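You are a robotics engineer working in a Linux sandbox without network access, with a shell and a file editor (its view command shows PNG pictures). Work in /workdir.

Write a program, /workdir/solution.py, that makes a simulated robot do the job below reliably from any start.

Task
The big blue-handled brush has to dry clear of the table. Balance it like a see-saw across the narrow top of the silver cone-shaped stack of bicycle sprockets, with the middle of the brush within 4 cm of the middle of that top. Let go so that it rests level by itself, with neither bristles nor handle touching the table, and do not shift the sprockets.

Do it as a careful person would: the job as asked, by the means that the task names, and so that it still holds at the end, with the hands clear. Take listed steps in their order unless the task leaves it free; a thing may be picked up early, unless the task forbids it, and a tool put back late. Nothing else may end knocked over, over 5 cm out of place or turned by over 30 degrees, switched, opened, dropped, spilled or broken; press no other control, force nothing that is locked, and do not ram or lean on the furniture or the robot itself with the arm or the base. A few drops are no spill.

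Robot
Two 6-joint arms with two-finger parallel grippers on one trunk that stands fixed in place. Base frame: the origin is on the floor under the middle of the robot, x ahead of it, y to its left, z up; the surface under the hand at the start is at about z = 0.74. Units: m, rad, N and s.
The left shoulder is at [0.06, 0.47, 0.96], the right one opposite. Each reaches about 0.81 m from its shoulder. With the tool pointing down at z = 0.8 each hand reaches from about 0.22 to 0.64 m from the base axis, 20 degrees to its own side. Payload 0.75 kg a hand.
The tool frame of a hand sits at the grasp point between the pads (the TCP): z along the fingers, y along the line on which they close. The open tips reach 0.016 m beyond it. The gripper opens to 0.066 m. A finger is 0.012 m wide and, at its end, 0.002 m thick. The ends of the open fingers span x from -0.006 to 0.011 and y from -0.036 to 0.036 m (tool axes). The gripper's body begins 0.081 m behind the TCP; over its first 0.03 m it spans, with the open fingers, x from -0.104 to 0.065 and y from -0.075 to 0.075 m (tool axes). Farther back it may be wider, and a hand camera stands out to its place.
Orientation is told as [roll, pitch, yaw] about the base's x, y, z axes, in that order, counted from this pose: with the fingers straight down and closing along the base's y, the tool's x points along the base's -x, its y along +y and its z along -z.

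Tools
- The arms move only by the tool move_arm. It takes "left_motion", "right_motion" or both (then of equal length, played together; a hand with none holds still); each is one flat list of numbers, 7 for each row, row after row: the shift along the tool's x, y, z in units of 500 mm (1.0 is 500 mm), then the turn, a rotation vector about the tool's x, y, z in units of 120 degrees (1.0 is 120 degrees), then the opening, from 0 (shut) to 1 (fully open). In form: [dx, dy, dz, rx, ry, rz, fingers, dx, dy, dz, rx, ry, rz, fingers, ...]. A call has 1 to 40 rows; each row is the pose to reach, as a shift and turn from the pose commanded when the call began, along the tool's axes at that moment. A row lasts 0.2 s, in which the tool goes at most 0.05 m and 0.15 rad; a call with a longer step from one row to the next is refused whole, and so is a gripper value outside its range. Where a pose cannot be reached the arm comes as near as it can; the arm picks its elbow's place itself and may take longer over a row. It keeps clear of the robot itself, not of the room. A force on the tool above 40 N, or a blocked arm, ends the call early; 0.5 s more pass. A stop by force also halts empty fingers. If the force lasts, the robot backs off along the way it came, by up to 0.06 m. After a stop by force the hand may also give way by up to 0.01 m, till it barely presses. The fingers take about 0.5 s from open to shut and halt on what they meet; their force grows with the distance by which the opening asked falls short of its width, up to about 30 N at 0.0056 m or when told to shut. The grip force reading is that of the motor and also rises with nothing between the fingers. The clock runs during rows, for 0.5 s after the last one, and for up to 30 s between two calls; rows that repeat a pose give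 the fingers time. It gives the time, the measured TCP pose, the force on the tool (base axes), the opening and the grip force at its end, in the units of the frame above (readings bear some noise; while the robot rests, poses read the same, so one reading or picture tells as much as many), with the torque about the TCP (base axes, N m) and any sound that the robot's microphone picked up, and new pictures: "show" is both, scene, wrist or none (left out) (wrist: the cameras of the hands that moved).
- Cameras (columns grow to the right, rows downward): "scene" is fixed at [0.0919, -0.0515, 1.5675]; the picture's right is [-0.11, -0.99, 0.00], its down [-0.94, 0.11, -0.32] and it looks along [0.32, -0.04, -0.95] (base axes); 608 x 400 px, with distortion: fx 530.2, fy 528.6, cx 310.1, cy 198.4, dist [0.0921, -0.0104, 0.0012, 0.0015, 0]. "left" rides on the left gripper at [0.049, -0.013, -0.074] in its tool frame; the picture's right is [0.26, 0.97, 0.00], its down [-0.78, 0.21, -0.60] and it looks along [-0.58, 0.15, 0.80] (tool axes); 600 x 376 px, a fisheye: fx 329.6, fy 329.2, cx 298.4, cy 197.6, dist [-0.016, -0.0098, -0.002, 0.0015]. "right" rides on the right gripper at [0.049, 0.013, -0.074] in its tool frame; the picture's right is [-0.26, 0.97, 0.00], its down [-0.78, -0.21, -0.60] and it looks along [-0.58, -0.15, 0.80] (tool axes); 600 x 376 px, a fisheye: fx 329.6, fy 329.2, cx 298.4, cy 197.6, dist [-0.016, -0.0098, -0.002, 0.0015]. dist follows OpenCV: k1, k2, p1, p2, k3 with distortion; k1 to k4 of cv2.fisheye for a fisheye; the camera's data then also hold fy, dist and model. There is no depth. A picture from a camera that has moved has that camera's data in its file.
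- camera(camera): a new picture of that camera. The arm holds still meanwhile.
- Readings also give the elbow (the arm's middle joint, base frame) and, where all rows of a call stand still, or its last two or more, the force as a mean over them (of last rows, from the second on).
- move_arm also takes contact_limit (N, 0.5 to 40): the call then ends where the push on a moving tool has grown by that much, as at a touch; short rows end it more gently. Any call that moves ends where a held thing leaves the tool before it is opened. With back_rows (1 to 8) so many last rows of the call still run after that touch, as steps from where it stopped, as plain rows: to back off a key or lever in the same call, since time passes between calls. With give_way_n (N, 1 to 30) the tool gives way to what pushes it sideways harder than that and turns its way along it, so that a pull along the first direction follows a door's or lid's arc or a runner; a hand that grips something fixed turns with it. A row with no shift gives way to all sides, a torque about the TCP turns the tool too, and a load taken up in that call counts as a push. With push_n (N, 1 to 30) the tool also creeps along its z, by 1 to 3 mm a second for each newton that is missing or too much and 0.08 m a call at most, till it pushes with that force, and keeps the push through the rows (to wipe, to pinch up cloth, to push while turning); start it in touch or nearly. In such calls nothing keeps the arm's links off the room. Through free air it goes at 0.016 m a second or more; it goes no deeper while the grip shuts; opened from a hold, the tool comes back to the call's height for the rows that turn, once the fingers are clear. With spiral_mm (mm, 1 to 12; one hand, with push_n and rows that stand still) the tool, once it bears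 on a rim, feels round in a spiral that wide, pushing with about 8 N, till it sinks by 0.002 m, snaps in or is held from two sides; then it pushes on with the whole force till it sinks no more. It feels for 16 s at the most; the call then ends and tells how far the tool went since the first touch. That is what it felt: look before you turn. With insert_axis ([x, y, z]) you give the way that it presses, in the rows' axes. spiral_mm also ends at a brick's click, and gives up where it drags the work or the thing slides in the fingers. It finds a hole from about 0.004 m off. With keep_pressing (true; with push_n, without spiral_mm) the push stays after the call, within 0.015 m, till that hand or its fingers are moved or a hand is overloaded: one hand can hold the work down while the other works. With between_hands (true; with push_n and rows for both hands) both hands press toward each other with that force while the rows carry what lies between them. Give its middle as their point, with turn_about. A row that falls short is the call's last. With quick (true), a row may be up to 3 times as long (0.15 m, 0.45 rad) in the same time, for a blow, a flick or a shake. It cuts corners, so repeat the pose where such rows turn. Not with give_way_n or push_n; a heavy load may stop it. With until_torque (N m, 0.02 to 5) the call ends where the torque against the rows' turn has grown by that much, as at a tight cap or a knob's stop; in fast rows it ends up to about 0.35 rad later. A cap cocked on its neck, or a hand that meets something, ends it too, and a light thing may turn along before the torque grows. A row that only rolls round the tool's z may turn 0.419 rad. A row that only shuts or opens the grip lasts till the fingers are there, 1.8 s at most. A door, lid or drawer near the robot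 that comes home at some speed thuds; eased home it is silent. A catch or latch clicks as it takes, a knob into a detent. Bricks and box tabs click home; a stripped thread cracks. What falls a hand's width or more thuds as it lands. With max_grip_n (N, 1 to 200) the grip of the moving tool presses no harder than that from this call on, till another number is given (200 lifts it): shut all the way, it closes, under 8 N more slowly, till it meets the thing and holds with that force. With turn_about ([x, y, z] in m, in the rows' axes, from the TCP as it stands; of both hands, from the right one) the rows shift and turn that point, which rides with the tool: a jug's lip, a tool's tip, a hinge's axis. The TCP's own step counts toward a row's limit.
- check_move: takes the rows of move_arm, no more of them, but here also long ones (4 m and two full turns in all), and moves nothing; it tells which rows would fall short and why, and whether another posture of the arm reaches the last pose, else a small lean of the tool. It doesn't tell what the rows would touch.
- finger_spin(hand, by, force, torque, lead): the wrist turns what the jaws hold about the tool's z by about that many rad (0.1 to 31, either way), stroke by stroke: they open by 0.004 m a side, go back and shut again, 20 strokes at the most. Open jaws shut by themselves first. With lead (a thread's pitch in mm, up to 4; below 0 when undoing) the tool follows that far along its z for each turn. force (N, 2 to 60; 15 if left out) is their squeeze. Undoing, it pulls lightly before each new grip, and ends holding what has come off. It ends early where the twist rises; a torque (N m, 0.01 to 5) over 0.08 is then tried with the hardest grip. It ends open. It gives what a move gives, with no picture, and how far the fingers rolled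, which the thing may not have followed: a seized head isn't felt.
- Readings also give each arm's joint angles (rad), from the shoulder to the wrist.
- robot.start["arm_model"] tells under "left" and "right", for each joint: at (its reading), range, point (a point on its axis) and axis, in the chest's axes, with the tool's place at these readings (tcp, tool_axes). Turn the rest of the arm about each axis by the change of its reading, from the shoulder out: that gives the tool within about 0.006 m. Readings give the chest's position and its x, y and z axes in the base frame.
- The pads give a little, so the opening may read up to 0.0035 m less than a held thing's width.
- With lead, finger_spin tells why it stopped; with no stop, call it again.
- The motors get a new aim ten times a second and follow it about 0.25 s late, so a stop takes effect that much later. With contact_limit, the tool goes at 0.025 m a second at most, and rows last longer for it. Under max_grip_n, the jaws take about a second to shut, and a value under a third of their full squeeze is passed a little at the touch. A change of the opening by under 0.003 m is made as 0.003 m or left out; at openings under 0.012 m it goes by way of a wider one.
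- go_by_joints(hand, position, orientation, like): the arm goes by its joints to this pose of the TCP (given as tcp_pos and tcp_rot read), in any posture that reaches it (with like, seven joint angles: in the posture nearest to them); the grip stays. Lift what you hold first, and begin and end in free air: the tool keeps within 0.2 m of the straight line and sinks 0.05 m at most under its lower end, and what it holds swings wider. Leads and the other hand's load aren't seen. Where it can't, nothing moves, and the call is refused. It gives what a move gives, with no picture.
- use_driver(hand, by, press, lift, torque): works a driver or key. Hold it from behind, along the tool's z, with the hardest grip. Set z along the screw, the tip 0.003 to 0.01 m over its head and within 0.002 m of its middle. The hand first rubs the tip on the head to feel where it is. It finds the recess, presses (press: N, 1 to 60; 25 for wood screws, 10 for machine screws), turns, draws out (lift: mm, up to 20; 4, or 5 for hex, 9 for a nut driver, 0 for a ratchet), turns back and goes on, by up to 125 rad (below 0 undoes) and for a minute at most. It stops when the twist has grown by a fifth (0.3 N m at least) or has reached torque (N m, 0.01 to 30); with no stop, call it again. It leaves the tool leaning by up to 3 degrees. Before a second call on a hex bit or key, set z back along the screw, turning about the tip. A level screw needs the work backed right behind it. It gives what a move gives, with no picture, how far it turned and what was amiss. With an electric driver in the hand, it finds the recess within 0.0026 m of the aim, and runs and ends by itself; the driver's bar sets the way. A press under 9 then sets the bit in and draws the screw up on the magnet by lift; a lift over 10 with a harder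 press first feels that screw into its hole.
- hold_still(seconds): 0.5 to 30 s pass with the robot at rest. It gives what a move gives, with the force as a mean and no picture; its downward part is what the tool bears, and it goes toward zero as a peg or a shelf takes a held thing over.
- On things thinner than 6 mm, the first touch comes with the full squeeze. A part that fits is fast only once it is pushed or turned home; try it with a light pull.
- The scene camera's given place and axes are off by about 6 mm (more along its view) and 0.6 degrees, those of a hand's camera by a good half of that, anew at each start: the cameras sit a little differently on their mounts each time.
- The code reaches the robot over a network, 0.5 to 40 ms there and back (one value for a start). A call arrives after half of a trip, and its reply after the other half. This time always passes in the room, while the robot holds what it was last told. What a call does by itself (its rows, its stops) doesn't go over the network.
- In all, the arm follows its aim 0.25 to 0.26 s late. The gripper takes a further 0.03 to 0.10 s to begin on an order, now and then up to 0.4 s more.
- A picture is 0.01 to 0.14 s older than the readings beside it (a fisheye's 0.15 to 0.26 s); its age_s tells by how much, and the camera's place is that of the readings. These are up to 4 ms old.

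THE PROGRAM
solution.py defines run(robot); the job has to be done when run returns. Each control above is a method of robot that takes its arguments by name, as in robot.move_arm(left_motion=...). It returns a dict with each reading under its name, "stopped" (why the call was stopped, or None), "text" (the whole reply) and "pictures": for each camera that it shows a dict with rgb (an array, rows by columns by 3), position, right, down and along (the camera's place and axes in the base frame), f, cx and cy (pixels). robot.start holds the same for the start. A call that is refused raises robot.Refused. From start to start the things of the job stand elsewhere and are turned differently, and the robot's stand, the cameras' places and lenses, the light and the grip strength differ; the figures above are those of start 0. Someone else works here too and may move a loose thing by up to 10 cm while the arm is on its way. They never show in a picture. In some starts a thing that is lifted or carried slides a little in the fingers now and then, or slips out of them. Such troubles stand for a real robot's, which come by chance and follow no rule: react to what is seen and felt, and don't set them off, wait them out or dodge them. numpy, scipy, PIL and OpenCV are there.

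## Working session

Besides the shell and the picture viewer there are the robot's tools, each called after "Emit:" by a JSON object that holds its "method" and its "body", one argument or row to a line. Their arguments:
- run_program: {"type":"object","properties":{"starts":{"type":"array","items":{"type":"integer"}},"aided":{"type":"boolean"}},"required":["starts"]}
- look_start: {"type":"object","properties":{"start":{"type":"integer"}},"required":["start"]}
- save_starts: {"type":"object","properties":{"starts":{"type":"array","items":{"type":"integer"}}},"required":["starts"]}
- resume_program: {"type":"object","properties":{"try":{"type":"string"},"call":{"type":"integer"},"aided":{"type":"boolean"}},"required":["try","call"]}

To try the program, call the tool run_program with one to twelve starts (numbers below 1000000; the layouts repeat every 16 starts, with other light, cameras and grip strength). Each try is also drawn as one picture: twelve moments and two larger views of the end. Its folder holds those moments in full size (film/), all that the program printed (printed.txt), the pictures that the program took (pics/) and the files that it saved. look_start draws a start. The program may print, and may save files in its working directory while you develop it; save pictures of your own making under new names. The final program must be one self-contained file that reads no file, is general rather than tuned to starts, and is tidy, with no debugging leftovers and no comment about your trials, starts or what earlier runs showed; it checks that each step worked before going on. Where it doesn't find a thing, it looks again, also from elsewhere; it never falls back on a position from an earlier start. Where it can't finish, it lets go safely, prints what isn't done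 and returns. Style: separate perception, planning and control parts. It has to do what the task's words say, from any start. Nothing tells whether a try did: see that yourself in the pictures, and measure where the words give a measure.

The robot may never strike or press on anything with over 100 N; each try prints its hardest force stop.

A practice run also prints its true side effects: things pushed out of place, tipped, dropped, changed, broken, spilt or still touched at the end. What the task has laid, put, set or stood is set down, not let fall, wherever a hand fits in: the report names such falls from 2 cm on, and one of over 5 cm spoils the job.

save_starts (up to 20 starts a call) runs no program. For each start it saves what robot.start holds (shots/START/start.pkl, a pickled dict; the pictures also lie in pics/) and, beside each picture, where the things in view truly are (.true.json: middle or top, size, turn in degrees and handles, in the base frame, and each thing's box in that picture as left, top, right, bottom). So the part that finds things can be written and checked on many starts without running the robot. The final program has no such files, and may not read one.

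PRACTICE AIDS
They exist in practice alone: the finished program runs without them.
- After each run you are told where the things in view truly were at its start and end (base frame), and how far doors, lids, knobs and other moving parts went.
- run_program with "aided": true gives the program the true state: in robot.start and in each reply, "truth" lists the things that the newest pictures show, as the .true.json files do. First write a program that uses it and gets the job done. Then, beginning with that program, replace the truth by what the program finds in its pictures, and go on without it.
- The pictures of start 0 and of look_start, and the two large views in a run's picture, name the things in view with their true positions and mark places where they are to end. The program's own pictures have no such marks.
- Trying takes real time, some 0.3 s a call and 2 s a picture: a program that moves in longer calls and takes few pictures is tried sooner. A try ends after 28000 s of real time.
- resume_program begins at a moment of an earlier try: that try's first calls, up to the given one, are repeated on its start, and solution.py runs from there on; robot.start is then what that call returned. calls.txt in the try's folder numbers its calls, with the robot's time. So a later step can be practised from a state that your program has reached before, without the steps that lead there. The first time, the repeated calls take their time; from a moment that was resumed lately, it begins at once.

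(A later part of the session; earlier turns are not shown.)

Emit:
{"method": "run_program", "body": {
  "starts": [108,109,110,111,112,113,114,115,116,117,118,119]
}}

```text
start 108: the program ran to its end; ended at 44 s after 33 calls; force stops 0; side effects: none; picture: runs/018_start108/film.png
truly, at the start (base frame, m): degreasing brush middle [0.31, -0.143, 0.748], turned 33.0 degrees; freewheel middle [0.32, 0.064, 0.757], turned 35.0 degrees; freewheel sprockets middle [0.32, 0.064, 0.752], turned to -0.0 degrees (shut 0.0, open 360.0); display lead middle [0.573, 0.039, 0.752]; grease brush middle [0.38, 0.32, 0.746], turned -10.0 degrees; plus key middle [0.566, -0.054, 0.785], slid to -0.0 (shut 0.0, open 0.002); power key middle [0.553, -0.056, 0.771], slid to -0.0 (shut 0.0, open 0.002); minus key middle [0.54, -0.057, 0.757], slid to -0.0 (shut 0.0, open 0.002); zip slider middle [0.608, -0.187, 0.765], slid to 0.0 (shut 0.0, open 0.197); handlebar display middle [0.583, -0.081, 0.767], turned -90.0 degrees; throttle grip middle [0.654, 0.031, 0.76], turned to -0.0 degrees (shut 0.0, open 65.0); case lid middle [0.718, -0.262, 0.78], turned to -0.0 degrees (shut 0.0, open 170.0); display plug middle [0.575, 0.396, 0.744], turned 180.0 degrees; twist throttle middle [0.73, 0.035, 0.761], turned -78.0 degrees; zip case middle [0.718, -0.262, 0.754], turned -78.0 degrees; throttle lead middle [0.714, 0.253, 0.744]
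truly, at the end (base frame, m): degreasing brush middle [0.321, 0.069, 0.782], turned -76.0 degrees; freewheel middle [0.32, 0.064, 0.757], turned 35.0 degrees; grease brush middle [0.38, 0.32, 0.746], turned -10.0 degrees; display plug middle [0.575, 0.396, 0.744], turned 180.0 degrees; cut-off brake middle [0.618, -0.708, 0.756], turned -90.0 degrees; zip slider middle [0.608, -0.187, 0.765], slid to 0.0 (shut 0.0, open 0.197); freewheel sprockets middle [0.32, 0.064, 0.752], turned to 0.0 degrees (shut 0.0, open 360.0)
truly, parts that move: freewheel sprockets turns from 0 (shut) to 360 (open) degrees: -0 at the start, -0 to -0 on the way, 0 at the end; plus key slides from 0 (shut) to 2 (open) mm: -0 at the start, -0 to -0 on the way, -0 at the end; power key slides from 0 (shut) to 2 (open) mm: -0 at the start, -0 to -0 on the way, -0 at the end; minus key slides from 0 (shut) to 2 (open) mm: -0 at the start, -0 to -0 on the way, -0 at the end; zip slider slides from 0 (shut) to 197 (open) mm: 0 at the start, 0 to 0 on the way, 0 at the end; throttle grip turns from 0 (shut) to 65 (open) degrees: -0 at the start, -0 to -0 on the way, -0 at the end; case lid turns from 0 (shut) to 170 (open) degrees: -0 at the start, -0 to -0 on the way, -0 at the end; left clamp screw turns from 0 (shut) to 360 (open) degrees: 0 at the start, 0 to 0 on the way, 0 at the end
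Done: the brush rests level on the sprocket stack.

start 109: the program ran to its end; ended at 182 s after 120 calls; force stops 0; side effects: wash brush tipped; picture: runs/018_start109/film.png
truly, at the start (base frame, m): degreasing brush middle [0.31, -0.193, 0.748], turned -117.0 degrees; freewheel middle [0.31, 0.151, 0.757], turned 28.0 degrees; plus key middle [0.516, -0.104, 0.785], slid to -0.0 (shut 0.0, open 0.002); power key middle [0.503, -0.106, 0.771], slid to -0.0 (shut 0.0, open 0.002); minus key middle [0.49, -0.108, 0.757], slid to -0.0 (shut 0.0, open 0.002); freewheel sprockets middle [0.31, 0.151, 0.752], turned to 0.0 degrees (shut 0.0, open 360.0); handlebar display middle [0.533, -0.131, 0.767], turned -90.0 degrees; zip slider middle [0.558, -0.237, 0.765], slid to 0.0 (shut 0.0, open 0.197); display lead middle [0.523, -0.011, 0.752]; grease brush middle [0.33, 0.27, 0.746], turned -10.0 degrees; throttle grip middle [0.604, -0.019, 0.76], turned to -0.0 degrees (shut 0.0, open 65.0); hose clamp middle [0.669, -0.096, 0.75], turned -90.0 degrees; case lid middle [0.668, -0.312, 0.78], turned to -0.0 degrees (shut 0.0, open 170.0); torque arm middle [0.678, -0.085, 0.742], turned -90.0 degrees; axle plate middle [0.681, -0.106, 0.742], turned -90.0 degrees; left clamp band middle [0.689, -0.093, 0.75], turned to -0.0 degrees (shut 0.0, open 15.0)
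truly, at the end (base frame, m): degreasing brush middle [0.312, 0.15, 0.781], turned -154.0 degrees; freewheel middle [0.31, 0.151, 0.757], turned 28.0 degrees; grease brush middle [0.33, 0.272, 0.746], turned -1.0 degrees; display plug middle [0.525, 0.346, 0.744], turned 180.0 degrees; zip slider middle [0.558, -0.237, 0.765], slid to 0.0 (shut 0.0, open 0.197); freewheel sprockets middle [0.31, 0.151, 0.752], turned to 0.2 degrees (shut 0.0, open 360.0); case lid middle [0.668, -0.312, 0.78], turned to -0.0 degrees (shut 0.0, open 170.0); zip case middle [0.668, -0.312, 0.754], turned -78.0 degrees; handlebar display middle [0.533, -0.131, 0.767], turned -90.0 degrees; cut-off brake middle [0.568, -0.758, 0.756], turned -90.0 degrees; minus key middle [0.49, -0.108, 0.757], slid to -0.0 (shut 0.0, open 0.002); power key middle [0.503, -0.106, 0.771], slid to -0.0 (shut 0.0, open 0.002); plus key middle [0.516, -0.104, 0.785], slid to -0.0 (shut 0.0, open 0.002)
truly, parts that move: plus key slides from 0 (shut) to 2 (open) mm: -0 at the start, -0 to -0 on the way, -0 at the end; power key slides from 0 (shut) to 2 (open) mm: -0 at the start, -0 to -0 on the way, -0 at the end; minus key slides from 0 (shut) to 2 (open) mm: -0 at the start, -0 to -0 on the way, -0 at the end; freewheel sprockets turns from 0 (shut) to 360 (open) degrees: 0 at the start, -0.1 to 0.3 on the way, 0.2 at the end; zip slider slides from 0 (shut) to 197 (open) mm: 0 at the start, 0 to 0 on the way, 0 at the end; throttle grip turns from 0 (shut) to 65 (open) degrees: -0 at the start, -0 to -0 on the way, -0 at the end; case lid turns from 0 (shut) to 170 (open) degrees: -0 at the start, -0 to -0 on the way, -0 at the end; left clamp band turns from 0 (shut) to 15 (open) degrees: -0 at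 the start, -0 to -0 on the way, -0 at the end
Looking again: the brush has moved.
Looking again: the right arm stopped (stopped in row 6 (right hand): the held thing left the tool; the commanded pose is now the measured one).
Looking again: the brush does not sit in the fingers.
Looking again: the left arm stopped (stopped in row 5 (left hand): the held thing left the tool; the commanded pose is now the measured one).
Looking again: the left arm stopped (stopped in row 2 (left hand): the held thing left the tool; the commanded pose is now the measured one).
Done: the brush rests level on the sprocket stack.

start 110: the program ran to its end; ended at 76 s after 50 calls; force stops 0; side effects: none; picture: runs/018_start110/film.png
truly, at the start (base frame, m): degreasing brush middle [0.381, -0.104, 0.748], turned -68.0 degrees; freewheel middle [0.405, 0.137, 0.758], turned 3.0 degrees; freewheel sprockets middle [0.405, 0.137, 0.753], turned to 0.1 degrees (shut 0.0, open 360.0); plus key middle [0.516, -0.104, 0.785], slid to -0.0 (shut 0.0, open 0.002); power key middle [0.503, -0.106, 0.771], slid to -0.0 (shut 0.0, open 0.002); minus key middle [0.49, -0.108, 0.757], slid to -0.0 (shut 0.0, open 0.002); handlebar display middle [0.533, -0.131, 0.767], turned -90.0 degrees; grease brush middle [0.33, 0.27, 0.746], turned -10.0 degrees; display lead middle [0.523, -0.011, 0.752]; zip slider middle [0.558, -0.237, 0.765], slid to 0.0 (shut 0.0, open 0.197); throttle grip middle [0.604, -0.019, 0.76], turned to -0.0 degrees (shut 0.0, open 65.0); hose clamp middle [0.669, -0.096, 0.75], turned -90.0 degrees; torque arm middle [0.678, -0.085, 0.742], turned -90.0 degrees; throttle lead middle [0.664, 0.202, 0.744]
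truly, at the end (base frame, m): degreasing brush middle [0.398, 0.138, 0.782], turned 0.0 degrees; freewheel middle [0.405, 0.137, 0.758], turned 3.0 degrees; grease brush middle [0.33, 0.27, 0.746], turned -10.0 degrees; zip slider middle [0.558, -0.237, 0.765], slid to 0.0 (shut 0.0, open 0.197); freewheel sprockets middle [0.405, 0.137, 0.753], turned to 0.2 degrees (shut 0.0, open 360.0); case lid middle [0.668, -0.312, 0.78], turned to -0.0 degrees (shut 0.0, open 170.0); zip case middle [0.668, -0.312, 0.754], turned -78.0 degrees; handlebar display middle [0.533, -0.131, 0.767], turned -90.0 degrees; cut-off brake middle [0.568, -0.758, 0.756], turned -90.0 degrees; minus key middle [0.49, -0.108, 0.757], slid to -0.0 (shut 0.0, open 0.002); power key middle [0.503, -0.106, 0.771], slid to -0.0 (shut 0.0, open 0.002); plus key middle [0.516, -0.104, 0.785], slid to -0.0 (shut 0.0, open 0.002)
truly, parts that move: freewheel sprockets turns from 0 (shut) to 360 (open) degrees: 0.1 at the start, 0.1 to 0.2 on the way, 0.2 at the end; plus key slides from 0 (shut) to 2 (open) mm: -0 at the start, -0 to -0 on the way, -0 at the end; power key slides from 0 (shut) to 2 (open) mm: -0 at the start, -0 to -0 on the way, -0 at the end; minus key slides from 0 (shut) to 2 (open) mm: -0 at the start, -0 to -0 on the way, -0 at the end; zip slider slides from 0 (shut) to 197 (open) mm: 0 at the start, 0 to 0 on the way, 0 at the end; throttle grip turns from 0 (shut) to 65 (open) degrees: -0 at the start, -0 to -0 on the way, -0 at the end; case lid turns from 0 (shut) to 170 (open) degrees: -0 at the start, -0 to -0 on the way, -0 at the end; left clamp band turns from 0 (shut) to 15 (open) degrees: -0 at the start, -0 to -0 on the way, -0 at the end
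Done: the brush rests level on the sprocket stack.

start 111: the program ran to its end; ended at 46 s after 33 calls; force stops 0; side effects: none; picture: runs/018_start111/film.png
truly, at the start (base frame, m): degreasing brush middle [0.357, -0.259, 0.748], turned 147.0 degrees; freewheel middle [0.383, -0.029, 0.757], turned -169.0 degrees; freewheel sprockets middle [0.383, -0.029, 0.752], turned to 0.0 degrees (shut 0.0, open 360.0); zip slider middle [0.608, -0.237, 0.765], slid to 0.0 (shut 0.0, open 0.197); handlebar display middle [0.583, -0.131, 0.767], turned -90.0 degrees; plus key middle [0.566, -0.104, 0.785], slid to -0.0 (shut 0.0, open 0.002); power key middle [0.553, -0.106, 0.771], slid to -0.0 (shut 0.0, open 0.002); case lid middle [0.718, -0.312, 0.78], turned to -0.0 degrees (shut 0.0, open 170.0); minus key middle [0.54, -0.107, 0.757], slid to -0.0 (shut 0.0, open 0.002); display lead middle [0.573, -0.011, 0.752]; zip case middle [0.718, -0.312, 0.754], turned -78.0 degrees; grease brush middle [0.38, 0.27, 0.746], turned -10.0 degrees
truly, at the end (base frame, m): degreasing brush middle [0.383, -0.036, 0.782], turned 69.0 degrees; freewheel middle [0.383, -0.029, 0.757], turned -169.0 degrees; grease brush middle [0.38, 0.27, 0.746], turned -10.0 degrees; zip slider middle [0.608, -0.237, 0.765], slid to 0.0 (shut 0.0, open 0.197); handlebar display middle [0.583, -0.131, 0.767], turned -90.0 degrees; case lid middle [0.718, -0.312, 0.78], turned to -0.0 degrees (shut 0.0, open 170.0); minus key middle [0.54, -0.107, 0.757], slid to -0.0 (shut 0.0, open 0.002)
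truly, parts that move: freewheel sprockets turns from 0 (shut) to 360 (open) degrees: 0 at the start, 0 to 0 on the way, -0 at the end; zip slider slides from 0 (shut) to 197 (open) mm: 0 at the start, 0 to 0 on the way, 0 at the end; plus key slides from 0 (shut) to 2 (open) mm: -0 at the start, -0 to -0 on the way, -0 at the end; power key slides from 0 (shut) to 2 (open) mm: -0 at the start, -0 to -0 on the way, -0 at the end; case lid turns from 0 (shut) to 170 (open) degrees: -0 at the start, -0 to -0 on the way, -0 at the end; minus key slides from 0 (shut) to 2 (open) mm: -0 at the start, -0 to -0 on the way, -0 at the end; left clamp screw turns from 0 (shut) to 360 (open) degrees: 0 at the start, 0 to 0 on the way, 0 at the end; right clamp screw turns from 0 (shut) to 360 (open) degrees: -0 at the start, -0 to -0 on the way, -0 at the end
Done: the brush rests level on the sprocket stack.

start 112: the program ran to its end; ended at 48 s after 36 calls; force stops 0; side effects: none; picture: runs/018_start112/film.png
truly, at the start (base frame, m): degreasing brush middle [0.385, -0.129, 0.748], turned 14.0 degrees; freewheel middle [0.425, 0.001, 0.757], turned -92.0 degrees; grease brush middle [0.38, 0.22, 0.746], turned -10.0 degrees; freewheel sprockets middle [0.425, 0.001, 0.752], turned to 0.0 degrees (shut 0.0, open 360.0); plus key middle [0.566, -0.154, 0.785], slid to -0.0 (shut 0.0, open 0.002); power key middle [0.553, -0.156, 0.771], slid to -0.0 (shut 0.0, open 0.002); handlebar display middle [0.583, -0.181, 0.767], turned -90.0 degrees; minus key middle [0.54, -0.158, 0.757], slid to -0.0 (shut 0.0, open 0.002); zip slider middle [0.608, -0.287, 0.765], slid to 0.0 (shut 0.0, open 0.197); display lead middle [0.573, -0.061, 0.752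]; display plug middle [0.575, 0.296, 0.744], turned 180.0 degrees; throttle grip middle [0.654, -0.069, 0.76], turned to -0.0 degrees (shut 0.0, open 65.0); case lid middle [0.718, -0.362, 0.78], turned to -0.0 degrees (shut 0.0, open 170.0); left clamp screw middle [0.713, -0.165, 0.75], turned to 0.0 degrees (shut 0.0, open 360.0); hose clamp middle [0.719, -0.146, 0.75], turned -90.0 degrees; zip case middle [0.718, -0.362, 0.754], turned -78.0 degrees
truly, at the end (base frame, m): degreasing brush middle [0.426, 0.003, 0.782], turned -93.0 degrees; freewheel middle [0.425, 0.001, 0.757], turned -92.0 degrees; grease brush middle [0.38, 0.22, 0.746], turned -10.0 degrees; display plug middle [0.575, 0.296, 0.744], turned 180.0 degrees; handlebar display middle [0.583, -0.181, 0.767], turned -90.0 degrees; minus key middle [0.54, -0.158, 0.757], slid to -0.0 (shut 0.0, open 0.002); power key middle [0.553, -0.156, 0.771], slid to -0.0 (shut 0.0, open 0.002); plus key middle [0.566, -0.154, 0.785], slid to -0.0 (shut 0.0, open 0.002); case lid middle [0.718, -0.362, 0.78], turned to -0.0 degrees (shut 0.0, open 170.0); zip case middle [0.718, -0.362, 0.754], turned -78.0 degrees
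truly, parts that move: freewheel sprockets turns from 0 (shut) to 360 (open) degrees: 0 at the start, 0 to 0 on the way, 0 at the end; plus key slides from 0 (shut) to 2 (open) mm: -0 at the start, -0 to -0 on the way, -0 at the end; power key slides from 0 (shut) to 2 (open) mm: -0 at the start, -0 to -0 on the way, -0 at the end; minus key slides from 0 (shut) to 2 (open) mm: -0 at the start, -0 to -0 on the way, -0 at the end; zip slider slides from 0 (shut) to 197 (open) mm: 0 at the start, 0 to 0 on the way, 0 at the end; throttle grip turns from 0 (shut) to 65 (open) degrees: -0 at the start, -0 to -0 on the way, -0 at the end; case lid turns from 0 (shut) to 170 (open) degrees: -0 at the start, -0 to -0 on the way, -0 at the end; left clamp screw turns from 0 (shut) to 360 (open) degrees: 0 at the start, 0 to 0 on the way, 0 at the end
Done: the brush rests level on the sprocket stack.

start 113: the program ran to its end; ended at 44 s after 31 calls; force stops 0; side effects: none; picture: runs/018_start113/film.png
truly, at the start (base frame, m): degreasing brush middle [0.345, -0.159, 0.748], turned -15.0 degrees; freewheel middle [0.38, 0.075, 0.757], turned 46.0 degrees; freewheel sprockets middle [0.38, 0.075, 0.752], turned to 0.0 degrees (shut 0.0, open 360.0); plus key middle [0.566, -0.154, 0.785], slid to -0.0 (shut 0.0, open 0.002); handlebar display middle [0.583, -0.181, 0.767], turned -90.0 degrees; power key middle [0.553, -0.156, 0.771], slid to -0.0 (shut 0.0, open 0.002); zip slider middle [0.608, -0.287, 0.765], slid to 0.0 (shut 0.0, open 0.197); minus key middle [0.54, -0.158, 0.757], slid to -0.0 (shut 0.0, open 0.002); grease brush middle [0.38, 0.22, 0.746], turned -10.0 degrees; display lead middle [0.573, -0.061, 0.752]; case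 lid middle [0.718, -0.362, 0.78], turned to -0.0 degrees (shut 0.0, open 170.0); zip case middle [0.718, -0.362, 0.754], turned -78.0 degrees; throttle grip middle [0.654, -0.069, 0.76], turned to -0.0 degrees (shut 0.0, open 65.0); hose clamp middle [0.719, -0.146, 0.75], turned -90.0 degrees; display plug middle [0.575, 0.296, 0.744], turned 180.0 degrees; hose clamp middle [0.749, -0.211, 0.75], turned -90.0 degrees
truly, at the end (base frame, m): degreasing brush middle [0.383, 0.081, 0.782], turned -91.0 degrees; freewheel middle [0.38, 0.075, 0.757], turned 46.0 degrees; grease brush middle [0.38, 0.22, 0.746], turned -10.0 degrees; display plug middle [0.575, 0.296, 0.744], turned 180.0 degrees; zip slider middle [0.608, -0.287, 0.765], slid to 0.0 (shut 0.0, open 0.197); handlebar display middle [0.583, -0.181, 0.767], turned -90.0 degrees; minus key middle [0.54, -0.158, 0.757], slid to -0.0 (shut 0.0, open 0.002); power key middle [0.553, -0.156, 0.771], slid to -0.0 (shut 0.0, open 0.002); plus key middle [0.566, -0.154, 0.785], slid to -0.0 (shut 0.0, open 0.002); case lid middle [0.718, -0.362, 0.78], turned to -0.0 degrees (shut 0.0, open 170.0); freewheel sprockets middle [0.38, 0.075, 0.752], turned to 0.0 degrees (shut 0.0, open 360.0); zip case middle [0.718, -0.362, 0.754], turned -78.0 degrees
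truly, parts that move: freewheel sprockets turns from 0 (shut) to 360 (open) degrees: 0 at the start, 0 to 0 on the way, 0 at the end; plus key slides from 0 (shut) to 2 (open) mm: -0 at the start, -0 to -0 on the way, -0 at the end; power key slides from 0 (shut) to 2 (open) mm: -0 at the start, -0 to -0 on the way, -0 at the end; zip slider slides from 0 (shut) to 197 (open) mm: 0 at the start, 0 to 0 on the way, 0 at the end; minus key slides from 0 (shut) to 2 (open) mm: -0 at the start, -0 to -0 on the way, -0 at the end; case lid turns from 0 (shut) to 170 (open) degrees: -0 at the start, -0 to -0 on the way, -0 at the end; throttle grip turns from 0 (shut) to 65 (open) degrees: -0 at the start, -0 to -0 on the way, -0 at the end; left clamp screw turns from 0 (shut) to 360 (open) degrees: 0 at the start, 0 to 0 on the way, 0 at the end
Done: the brush rests level on the sprocket stack.

start 114: the program ran to its end; ended at 159 s after 107 calls; force stops 0; side effects: none; picture: runs/018_start114/film.png
truly, at the start (base frame, m): degreasing brush middle [0.359, -0.111, 0.748], turned -176.0 degrees; freewheel middle [0.272, 0.029, 0.757], turned 29.0 degrees; zip slider middle [0.608, -0.237, 0.765], slid to 0.0 (shut 0.0, open 0.197); handlebar display middle [0.583, -0.131, 0.767], turned -90.0 degrees; freewheel sprockets middle [0.272, 0.029, 0.752], turned to 0.0 degrees (shut 0.0, open 360.0); plus key middle [0.566, -0.104, 0.785], slid to -0.0 (shut 0.0, open 0.002); power key middle [0.553, -0.106, 0.771], slid to -0.0 (shut 0.0, open 0.002); minus key middle [0.54, -0.108, 0.757], slid to -0.0 (shut 0.0, open 0.002); case lid middle [0.718, -0.312, 0.78], turned to -0.0 degrees (shut 0.0, open 170.0); zip case middle [0.718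, -0.312, 0.754], turned -78.0 degrees; grease brush middle [0.38, 0.27, 0.746], turned -10.0 degrees; display lead middle [0.573, -0.011, 0.752]; hose clamp middle [0.749, -0.161, 0.75], turned -90.0 degrees; axle plate middle [0.751, -0.167, 0.742], turned -90.0 degrees; torque arm middle [0.752, -0.15, 0.742], turned -90.0 degrees; hose clamp middle [0.719, -0.096, 0.75], turned -90.0 degrees
truly, at the end (base frame, m): degreasing brush middle [0.272, 0.024, 0.782], turned 79.0 degrees; freewheel middle [0.272, 0.029, 0.757], turned 29.0 degrees; grease brush middle [0.38, 0.27, 0.746], turned -10.0 degrees; display plug middle [0.575, 0.346, 0.744], turned 180.0 degrees; zip slider middle [0.608, -0.237, 0.765], slid to 0.0 (shut 0.0, open 0.197); handlebar display middle [0.583, -0.131, 0.767], turned -90.0 degrees; case lid middle [0.718, -0.312, 0.78], turned to -0.0 degrees (shut 0.0, open 170.0); minus key middle [0.54, -0.108, 0.757], slid to -0.0 (shut 0.0, open 0.002)
truly, parts that move: zip slider slides from 0 (shut) to 197 (open) mm: 0 at the start, 0 to 0 on the way, 0 at the end; freewheel sprockets turns from 0 (shut) to 360 (open) degrees: 0 at the start, -0.2 to 0 on the way, -0.2 at the end; plus key slides from 0 (shut) to 2 (open) mm: -0 at the start, -0 to -0 on the way, -0 at the end; power key slides from 0 (shut) to 2 (open) mm: -0 at the start, -0 to -0 on the way, -0 at the end; minus key slides from 0 (shut) to 2 (open) mm: -0 at the start, -0 to -0 on the way, -0 at the end; case lid turns from 0 (shut) to 170 (open) degrees: -0 at the start, -0 to -0 on the way, -0 at the end; right clamp band turns from 0 (shut) to 15 (open) degrees: 0 at the start, 0 to 0 on the way, 0 at the end; throttle grip turns from 0 (shut) to 65 (open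) degrees: -0 at the start, -0 to -0 on the way, -0 at the end
Looking again: the right arm stopped (stopped in row 10 (right hand): the held thing left the tool; the commanded pose is now the measured one).
Looking again: the brush has moved.
Looking again: the right arm stopped (stopped in row 6 (right hand): the held thing left the tool; the commanded pose is now the measured one).
Looking again: the right arm stopped (stopped in row 11 (right hand): the held thing left the tool; the commanded pose is now the measured one).
Done: the brush rests level on the sprocket stack.

start 115: the program ran to its end; ended at 93 s after 68 calls; force stops 0; side effects: none; picture: runs/018_start115/film.png
truly, at the start (base frame, m): degreasing brush middle [0.359, -0.263, 0.748], turned -28.0 degrees; freewheel middle [0.345, 0.18, 0.757], turned -11.0 degrees; freewheel sprockets middle [0.345, 0.18, 0.752], turned to 0.0 degrees (shut 0.0, open 360.0); plus key middle [0.566, -0.104, 0.785], slid to -0.0 (shut 0.0, open 0.002); power key middle [0.553, -0.106, 0.771], slid to -0.0 (shut 0.0, open 0.002); minus key middle [0.54, -0.108, 0.757], slid to -0.0 (shut 0.0, open 0.002); grease brush middle [0.38, 0.27, 0.746], turned -10.0 degrees; handlebar display middle [0.583, -0.131, 0.767], turned -90.0 degrees; zip slider middle [0.608, -0.237, 0.765], slid to 0.0 (shut 0.0, open 0.197); display lead middle [0.573, -0.011, 0.752]; throttle grip middle [0.654, -0.019, 0.76], turned to -0.0 degrees (shut 0.0, open 65.0); case lid middle [0.718, -0.312, 0.78], turned to -0.0 degrees (shut 0.0, open 170.0); display plug middle [0.575, 0.346, 0.744], turned 180.0 degrees
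truly, at the end (base frame, m): degreasing brush middle [0.343, 0.182, 0.782], turned -42.0 degrees; freewheel middle [0.345, 0.18, 0.757], turned -11.0 degrees; grease brush middle [0.38, 0.27, 0.746], turned -10.0 degrees; display plug middle [0.575, 0.346, 0.744], turned 180.0 degrees; freewheel sprockets middle [0.345, 0.18, 0.752], turned to 0.0 degrees (shut 0.0, open 360.0); zip slider middle [0.608, -0.237, 0.765], slid to 0.0 (shut 0.0, open 0.197); handlebar display middle [0.583, -0.131, 0.767], turned -90.0 degrees; case lid middle [0.718, -0.312, 0.78], turned to -0.0 degrees (shut 0.0, open 170.0)
truly, parts that move: freewheel sprockets turns from 0 (shut) to 360 (open) degrees: 0 at the start, 0 to 0 on the way, 0 at the end; plus key slides from 0 (shut) to 2 (open) mm: -0 at the start, -0 to -0 on the way, -0 at the end; power key slides from 0 (shut) to 2 (open) mm: -0 at the start, -0 to -0 on the way, -0 at the end; minus key slides from 0 (shut) to 2 (open) mm: -0 at the start, -0 to -0 on the way, -0 at the end; zip slider slides from 0 (shut) to 197 (open) mm: 0 at the start, 0 to 0 on the way, 0 at the end; throttle grip turns from 0 (shut) to 65 (open) degrees: -0 at the start, -0 to -0 on the way, -0 at the end; case lid turns from 0 (shut) to 170 (open) degrees: -0 at the start, -0 to -0 on the way, -0 at the end; left clamp screw turns from 0 (shut) to 360 (open) degrees: 0 at the start, 0 to 0 on the way, 0 at the end
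Looking again: the brush has moved.
Done: the brush rests level on the sprocket stack.

start 116: the program ran to its end; ended at 144 s after 98 calls; force stops 0; side effects: none; picture: runs/018_start116/film.png
truly, at the start (base frame, m): degreasing brush middle [0.414, -0.235, 0.748], turned -48.0 degrees; freewheel middle [0.445, 0.073, 0.757], turned 119.0 degrees; freewheel sprockets middle [0.445, 0.073, 0.752], turned to 0.0 degrees (shut 0.0, open 360.0); grease brush middle [0.43, 0.22, 0.746], turned -10.0 degrees; display lead middle [0.623, -0.061, 0.752]; plus key middle [0.616, -0.154, 0.785], slid to -0.0 (shut 0.0, open 0.002); handlebar display middle [0.633, -0.181, 0.767], turned -90.0 degrees; power key middle [0.603, -0.156, 0.771], slid to -0.0 (shut 0.0, open 0.002); zip slider middle [0.658, -0.287, 0.765], slid to 0.0 (shut 0.0, open 0.197); minus key middle [0.59, -0.157, 0.757], slid to -0.0 (shut 0.0, open 0.002); display plug middle [0.625, 0.296, 0.744], turned 180.0 degrees; throttle grip middle [0.704, -0.069, 0.76], turned to -0.0 degrees (shut 0.0, open 65.0); throttle lead middle [0.764, 0.153, 0.744]; case lid middle [0.768, -0.362, 0.78], turned to -0.0 degrees (shut 0.0, open 170.0)
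truly, at the end (base frame, m): degreasing brush middle [0.449, 0.072, 0.782], turned 134.0 degrees; freewheel middle [0.445, 0.073, 0.757], turned 119.0 degrees; grease brush middle [0.43, 0.22, 0.746], turned -10.0 degrees; display plug middle [0.625, 0.296, 0.744], turned 180.0 degrees; zip slider middle [0.658, -0.287, 0.765], slid to 0.0 (shut 0.0, open 0.197); handlebar display middle [0.633, -0.181, 0.767], turned -90.0 degrees; minus key middle [0.59, -0.157, 0.757], slid to -0.0 (shut 0.0, open 0.002); freewheel sprockets middle [0.445, 0.073, 0.752], turned to -0.0 degrees (shut 0.0, open 360.0); power key middle [0.603, -0.156, 0.771], slid to -0.0 (shut 0.0, open 0.002)
truly, parts that move: freewheel sprockets turns from 0 (shut) to 360 (open) degrees: 0 at the start, 0 to 0 on the way, -0 at the end; plus key slides from 0 (shut) to 2 (open) mm: -0 at the start, -0 to -0 on the way, -0 at the end; power key slides from 0 (shut) to 2 (open) mm: -0 at the start, -0 to -0 on the way, -0 at the end; zip slider slides from 0 (shut) to 197 (open) mm: 0 at the start, 0 to 0 on the way, 0 at the end; minus key slides from 0 (shut) to 2 (open) mm: -0 at the start, -0 to -0 on the way, -0 at the end; throttle grip turns from 0 (shut) to 65 (open) degrees: -0 at the start, -0 to -0 on the way, -0 at the end; case lid turns from 0 (shut) to 170 (open) degrees: -0 at the start, -0 to -0 on the way, -0 at the end; left clamp screw turns from 0 (shut) to 360 (open) degrees: 0 at the start, 0 to 0 on the way, 0 at the end
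Looking again: the right arm stopped (stopped in row 10 (right hand): the held thing left the tool; the commanded pose is now the measured one).
Looking again: the brush has moved.
Looking again: the brush has moved.
Done: the brush rests level on the sprocket stack.

start 117: the program ran to its end; ended at 81 s after 59 calls; force stops 0; side effects: none; picture: runs/018_start117/film.png
truly, at the start (base frame, m): degreasing brush middle [0.402, -0.209, 0.748], turned 49.0 degrees; freewheel middle [0.432, 0.119, 0.757], turned 69.0 degrees; freewheel sprockets middle [0.432, 0.119, 0.752], turned to 0.0 degrees (shut 0.0, open 360.0); plus key middle [0.566, -0.054, 0.785], slid to -0.0 (shut 0.0, open 0.002); display lead middle [0.573, 0.039, 0.752]; power key middle [0.553, -0.056, 0.771], slid to -0.0 (shut 0.0, open 0.002); minus key middle [0.54, -0.058, 0.757], slid to -0.0 (shut 0.0, open 0.002); grease brush middle [0.38, 0.32, 0.746], turned -10.0 degrees; handlebar display middle [0.583, -0.081, 0.767], turned -90.0 degrees; zip slider middle [0.608, -0.187, 0.765], slid to 0.0 (shut 0.0, open 0.197); throttle grip middle [0.654, 0.031, 0.76], turned to -0.0 degrees (shut 0.0, open 65.0); case lid middle [0.718, -0.262, 0.78], turned to -0.0 degrees (shut 0.0, open 170.0); twist throttle middle [0.73, 0.035, 0.761], turned -78.0 degrees
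truly, at the end (base frame, m): degreasing brush middle [0.432, 0.117, 0.782], turned 68.0 degrees; freewheel middle [0.432, 0.119, 0.757], turned 69.0 degrees; grease brush middle [0.38, 0.32, 0.746], turned -10.0 degrees; display plug middle [0.575, 0.396, 0.744], turned 180.0 degrees; freewheel sprockets middle [0.432, 0.119, 0.752], turned to 0.0 degrees (shut 0.0, open 360.0); cut-off brake middle [0.618, -0.708, 0.756], turned -90.0 degrees; zip slider middle [0.608, -0.187, 0.765], slid to 0.0 (shut 0.0, open 0.197)
truly, parts that move: freewheel sprockets turns from 0 (shut) to 360 (open) degrees: 0 at the start, 0 to 0 on the way, 0 at the end; plus key slides from 0 (shut) to 2 (open) mm: -0 at the start, -0 to -0 on the way, -0 at the end; power key slides from 0 (shut) to 2 (open) mm: -0 at the start, -0 to -0 on the way, -0 at the end; minus key slides from 0 (shut) to 2 (open) mm: -0 at the start, -0 to -0 on the way, -0 at the end; zip slider slides from 0 (shut) to 197 (open) mm: 0 at the start, 0 to 0 on the way, 0 at the end; throttle grip turns from 0 (shut) to 65 (open) degrees: -0 at the start, -0 to -0 on the way, -0 at the end; case lid turns from 0 (shut) to 170 (open) degrees: -0 at the start, -0 to -0 on the way, -0 at the end; left clamp screw turns from 0 (shut) to 360 (open) degrees: 0 at the start, 0 to 0 on the way, 0 at the end
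Done: the brush rests level on the sprocket stack.

start 118: the program ran to its end; ended at 86 s after 57 calls; force stops 0; side effects: none; picture: runs/018_start118/film.png
truly, at the start (base frame, m): degreasing brush middle [0.327, -0.065, 0.748], turned 163.0 degrees; freewheel middle [0.406, 0.19, 0.757], turned 18.0 degrees; grease brush middle [0.38, 0.32, 0.746], turned -10.0 degrees; display plug middle [0.575, 0.396, 0.744], turned 180.0 degrees; freewheel sprockets middle [0.406, 0.19, 0.752], turned to 0.0 degrees (shut 0.0, open 360.0); minus key middle [0.54, -0.057, 0.757], slid to -0.0 (shut 0.0, open 0.002); power key middle [0.553, -0.056, 0.771], slid to -0.0 (shut 0.0, open 0.002); plus key middle [0.566, -0.054, 0.785], slid to -0.0 (shut 0.0, open 0.002); handlebar display middle [0.583, -0.081, 0.767], turned -90.0 degrees; throttle lead middle [0.714, 0.253, 0.744]; display lead middle [0.573, 0.039, 0.752]; zip slider middle [0.608, -0.187, 0.765], slid to 0.0 (shut 0.0, open 0.197); throttle grip middle [0.654, 0.031, 0.76], turned to -0.0 degrees (shut 0.0, open 65.0)
truly, at the end (base frame, m): degreasing brush middle [0.409, 0.192, 0.782], turned -46.0 degrees; freewheel middle [0.406, 0.19, 0.757], turned 18.0 degrees; grease brush middle [0.38, 0.32, 0.746], turned -10.0 degrees; display plug middle [0.575, 0.396, 0.744], turned 180.0 degrees; freewheel sprockets middle [0.406, 0.19, 0.752], turned to 0.0 degrees (shut 0.0, open 360.0); cut-off brake middle [0.618, -0.708, 0.756], turned -90.0 degrees; zip slider middle [0.608, -0.187, 0.765], slid to 0.0 (shut 0.0, open 0.197)
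truly, parts that move: freewheel sprockets turns from 0 (shut) to 360 (open) degrees: 0 at the start, 0 to 0 on the way, 0 at the end; minus key slides from 0 (shut) to 2 (open) mm: -0 at the start, -0 to -0 on the way, -0 at the end; power key slides from 0 (shut) to 2 (open) mm: -0 at the start, -0 to -0 on the way, -0 at the end; plus key slides from 0 (shut) to 2 (open) mm: -0 at the start, -0 to -0 on the way, -0 at the end; zip slider slides from 0 (shut) to 197 (open) mm: 0 at the start, 0 to 0 on the way, 0 at the end; throttle grip turns from 0 (shut) to 65 (open) degrees: -0 at the start, -0 to -0 on the way, -0 at the end; case lid turns from 0 (shut) to 170 (open) degrees: -0 at the start, -0 to -0 on the way, -0 at the end; left clamp band turns from 0 (shut) to 15 (open) degrees: -0 at the start, -0 to -0 on the way, -0 at the end
Done: the brush rests level on the sprocket stack.

start 119: the program ran to its end; ended at 130 s after 86 calls; force stops 0; side effects: none; picture: runs/018_start119/film.png
truly, at the start (base frame, m): degreasing brush middle [0.298, -0.107, 0.748], turned -28.0 degrees; freewheel middle [0.302, 0.19, 0.757], turned 30.0 degrees; plus key middle [0.566, -0.104, 0.785], slid to -0.0 (shut 0.0, open 0.002); power key middle [0.553, -0.106, 0.771], slid to -0.0 (shut 0.0, open 0.002); minus key middle [0.54, -0.108, 0.757], slid to -0.0 (shut 0.0, open 0.002); handlebar display middle [0.583, -0.131, 0.767], turned -90.0 degrees; freewheel sprockets middle [0.302, 0.19, 0.752], turned to 0.0 degrees (shut 0.0, open 360.0); grease brush middle [0.38, 0.27, 0.746], turned -10.0 degrees; display lead middle [0.573, -0.011, 0.752]; zip slider middle [0.608, -0.237, 0.765], slid to 0.0 (shut 0.0, open 0.197);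 throttle grip middle [0.654, -0.019, 0.76], turned to -0.0 degrees (shut 0.0, open 65.0); display plug middle [0.575, 0.346, 0.744], turned 180.0 degrees; hose clamp middle [0.719, -0.096, 0.75], turned -90.0 degrees; torque arm middle [0.728, -0.085, 0.742], turned -90.0 degrees; axle plate middle [0.731, -0.106, 0.742], turned -90.0 degrees; left clamp band middle [0.739, -0.093, 0.75], turned to -0.0 degrees (shut 0.0, open 15.0)
truly, at the end (base frame, m): degreasing brush middle [0.303, 0.188, 0.782], turned 120.0 degrees; freewheel middle [0.302, 0.19, 0.757], turned 30.0 degrees; grease brush middle [0.38, 0.27, 0.746], turned -10.0 degrees; display plug middle [0.575, 0.346, 0.744], turned 180.0 degrees; freewheel sprockets middle [0.302, 0.19, 0.752], turned to -0.0 degrees (shut 0.0, open 360.0); zip slider middle [0.608, -0.237, 0.765], slid to 0.0 (shut 0.0, open 0.197); handlebar display middle [0.583, -0.131, 0.767], turned -90.0 degrees; case lid middle [0.718, -0.312, 0.78], turned to -0.0 degrees (shut 0.0, open 170.0)
truly, parts that move: plus key slides from 0 (shut) to 2 (open) mm: -0 at the start, -0 to -0 on the way, -0 at the end; power key slides from 0 (shut) to 2 (open) mm: -0 at the start, -0 to -0 on the way, -0 at the end; minus key slides from 0 (shut) to 2 (open) mm: -0 at the start, -0 to -0 on the way, -0 at the end; freewheel sprockets turns from 0 (shut) to 360 (open) degrees: 0 at the start, 0 to 0 on the way, -0 at the end; zip slider slides from 0 (shut) to 197 (open) mm: 0 at the start, 0 to 0 on the way, 0 at the end; throttle grip turns from 0 (shut) to 65 (open) degrees: -0 at the start, -0 to -0 on the way, -0 at the end; left clamp band turns from 0 (shut) to 15 (open) degrees: -0 at the start, -0 to -0 on the way, -0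 at the end; case lid turns from 0 (shut) to 170 (open) degrees: -0 at the start, -0 to -0 on the way, -0 at the end
Looking again: the brush has moved.
Looking again: the left arm stopped (stopped in row 11 (left hand): the held thing left the tool; the commanded pose is now the measured one).
Done: the brush rests level on the sprocket stack.
```

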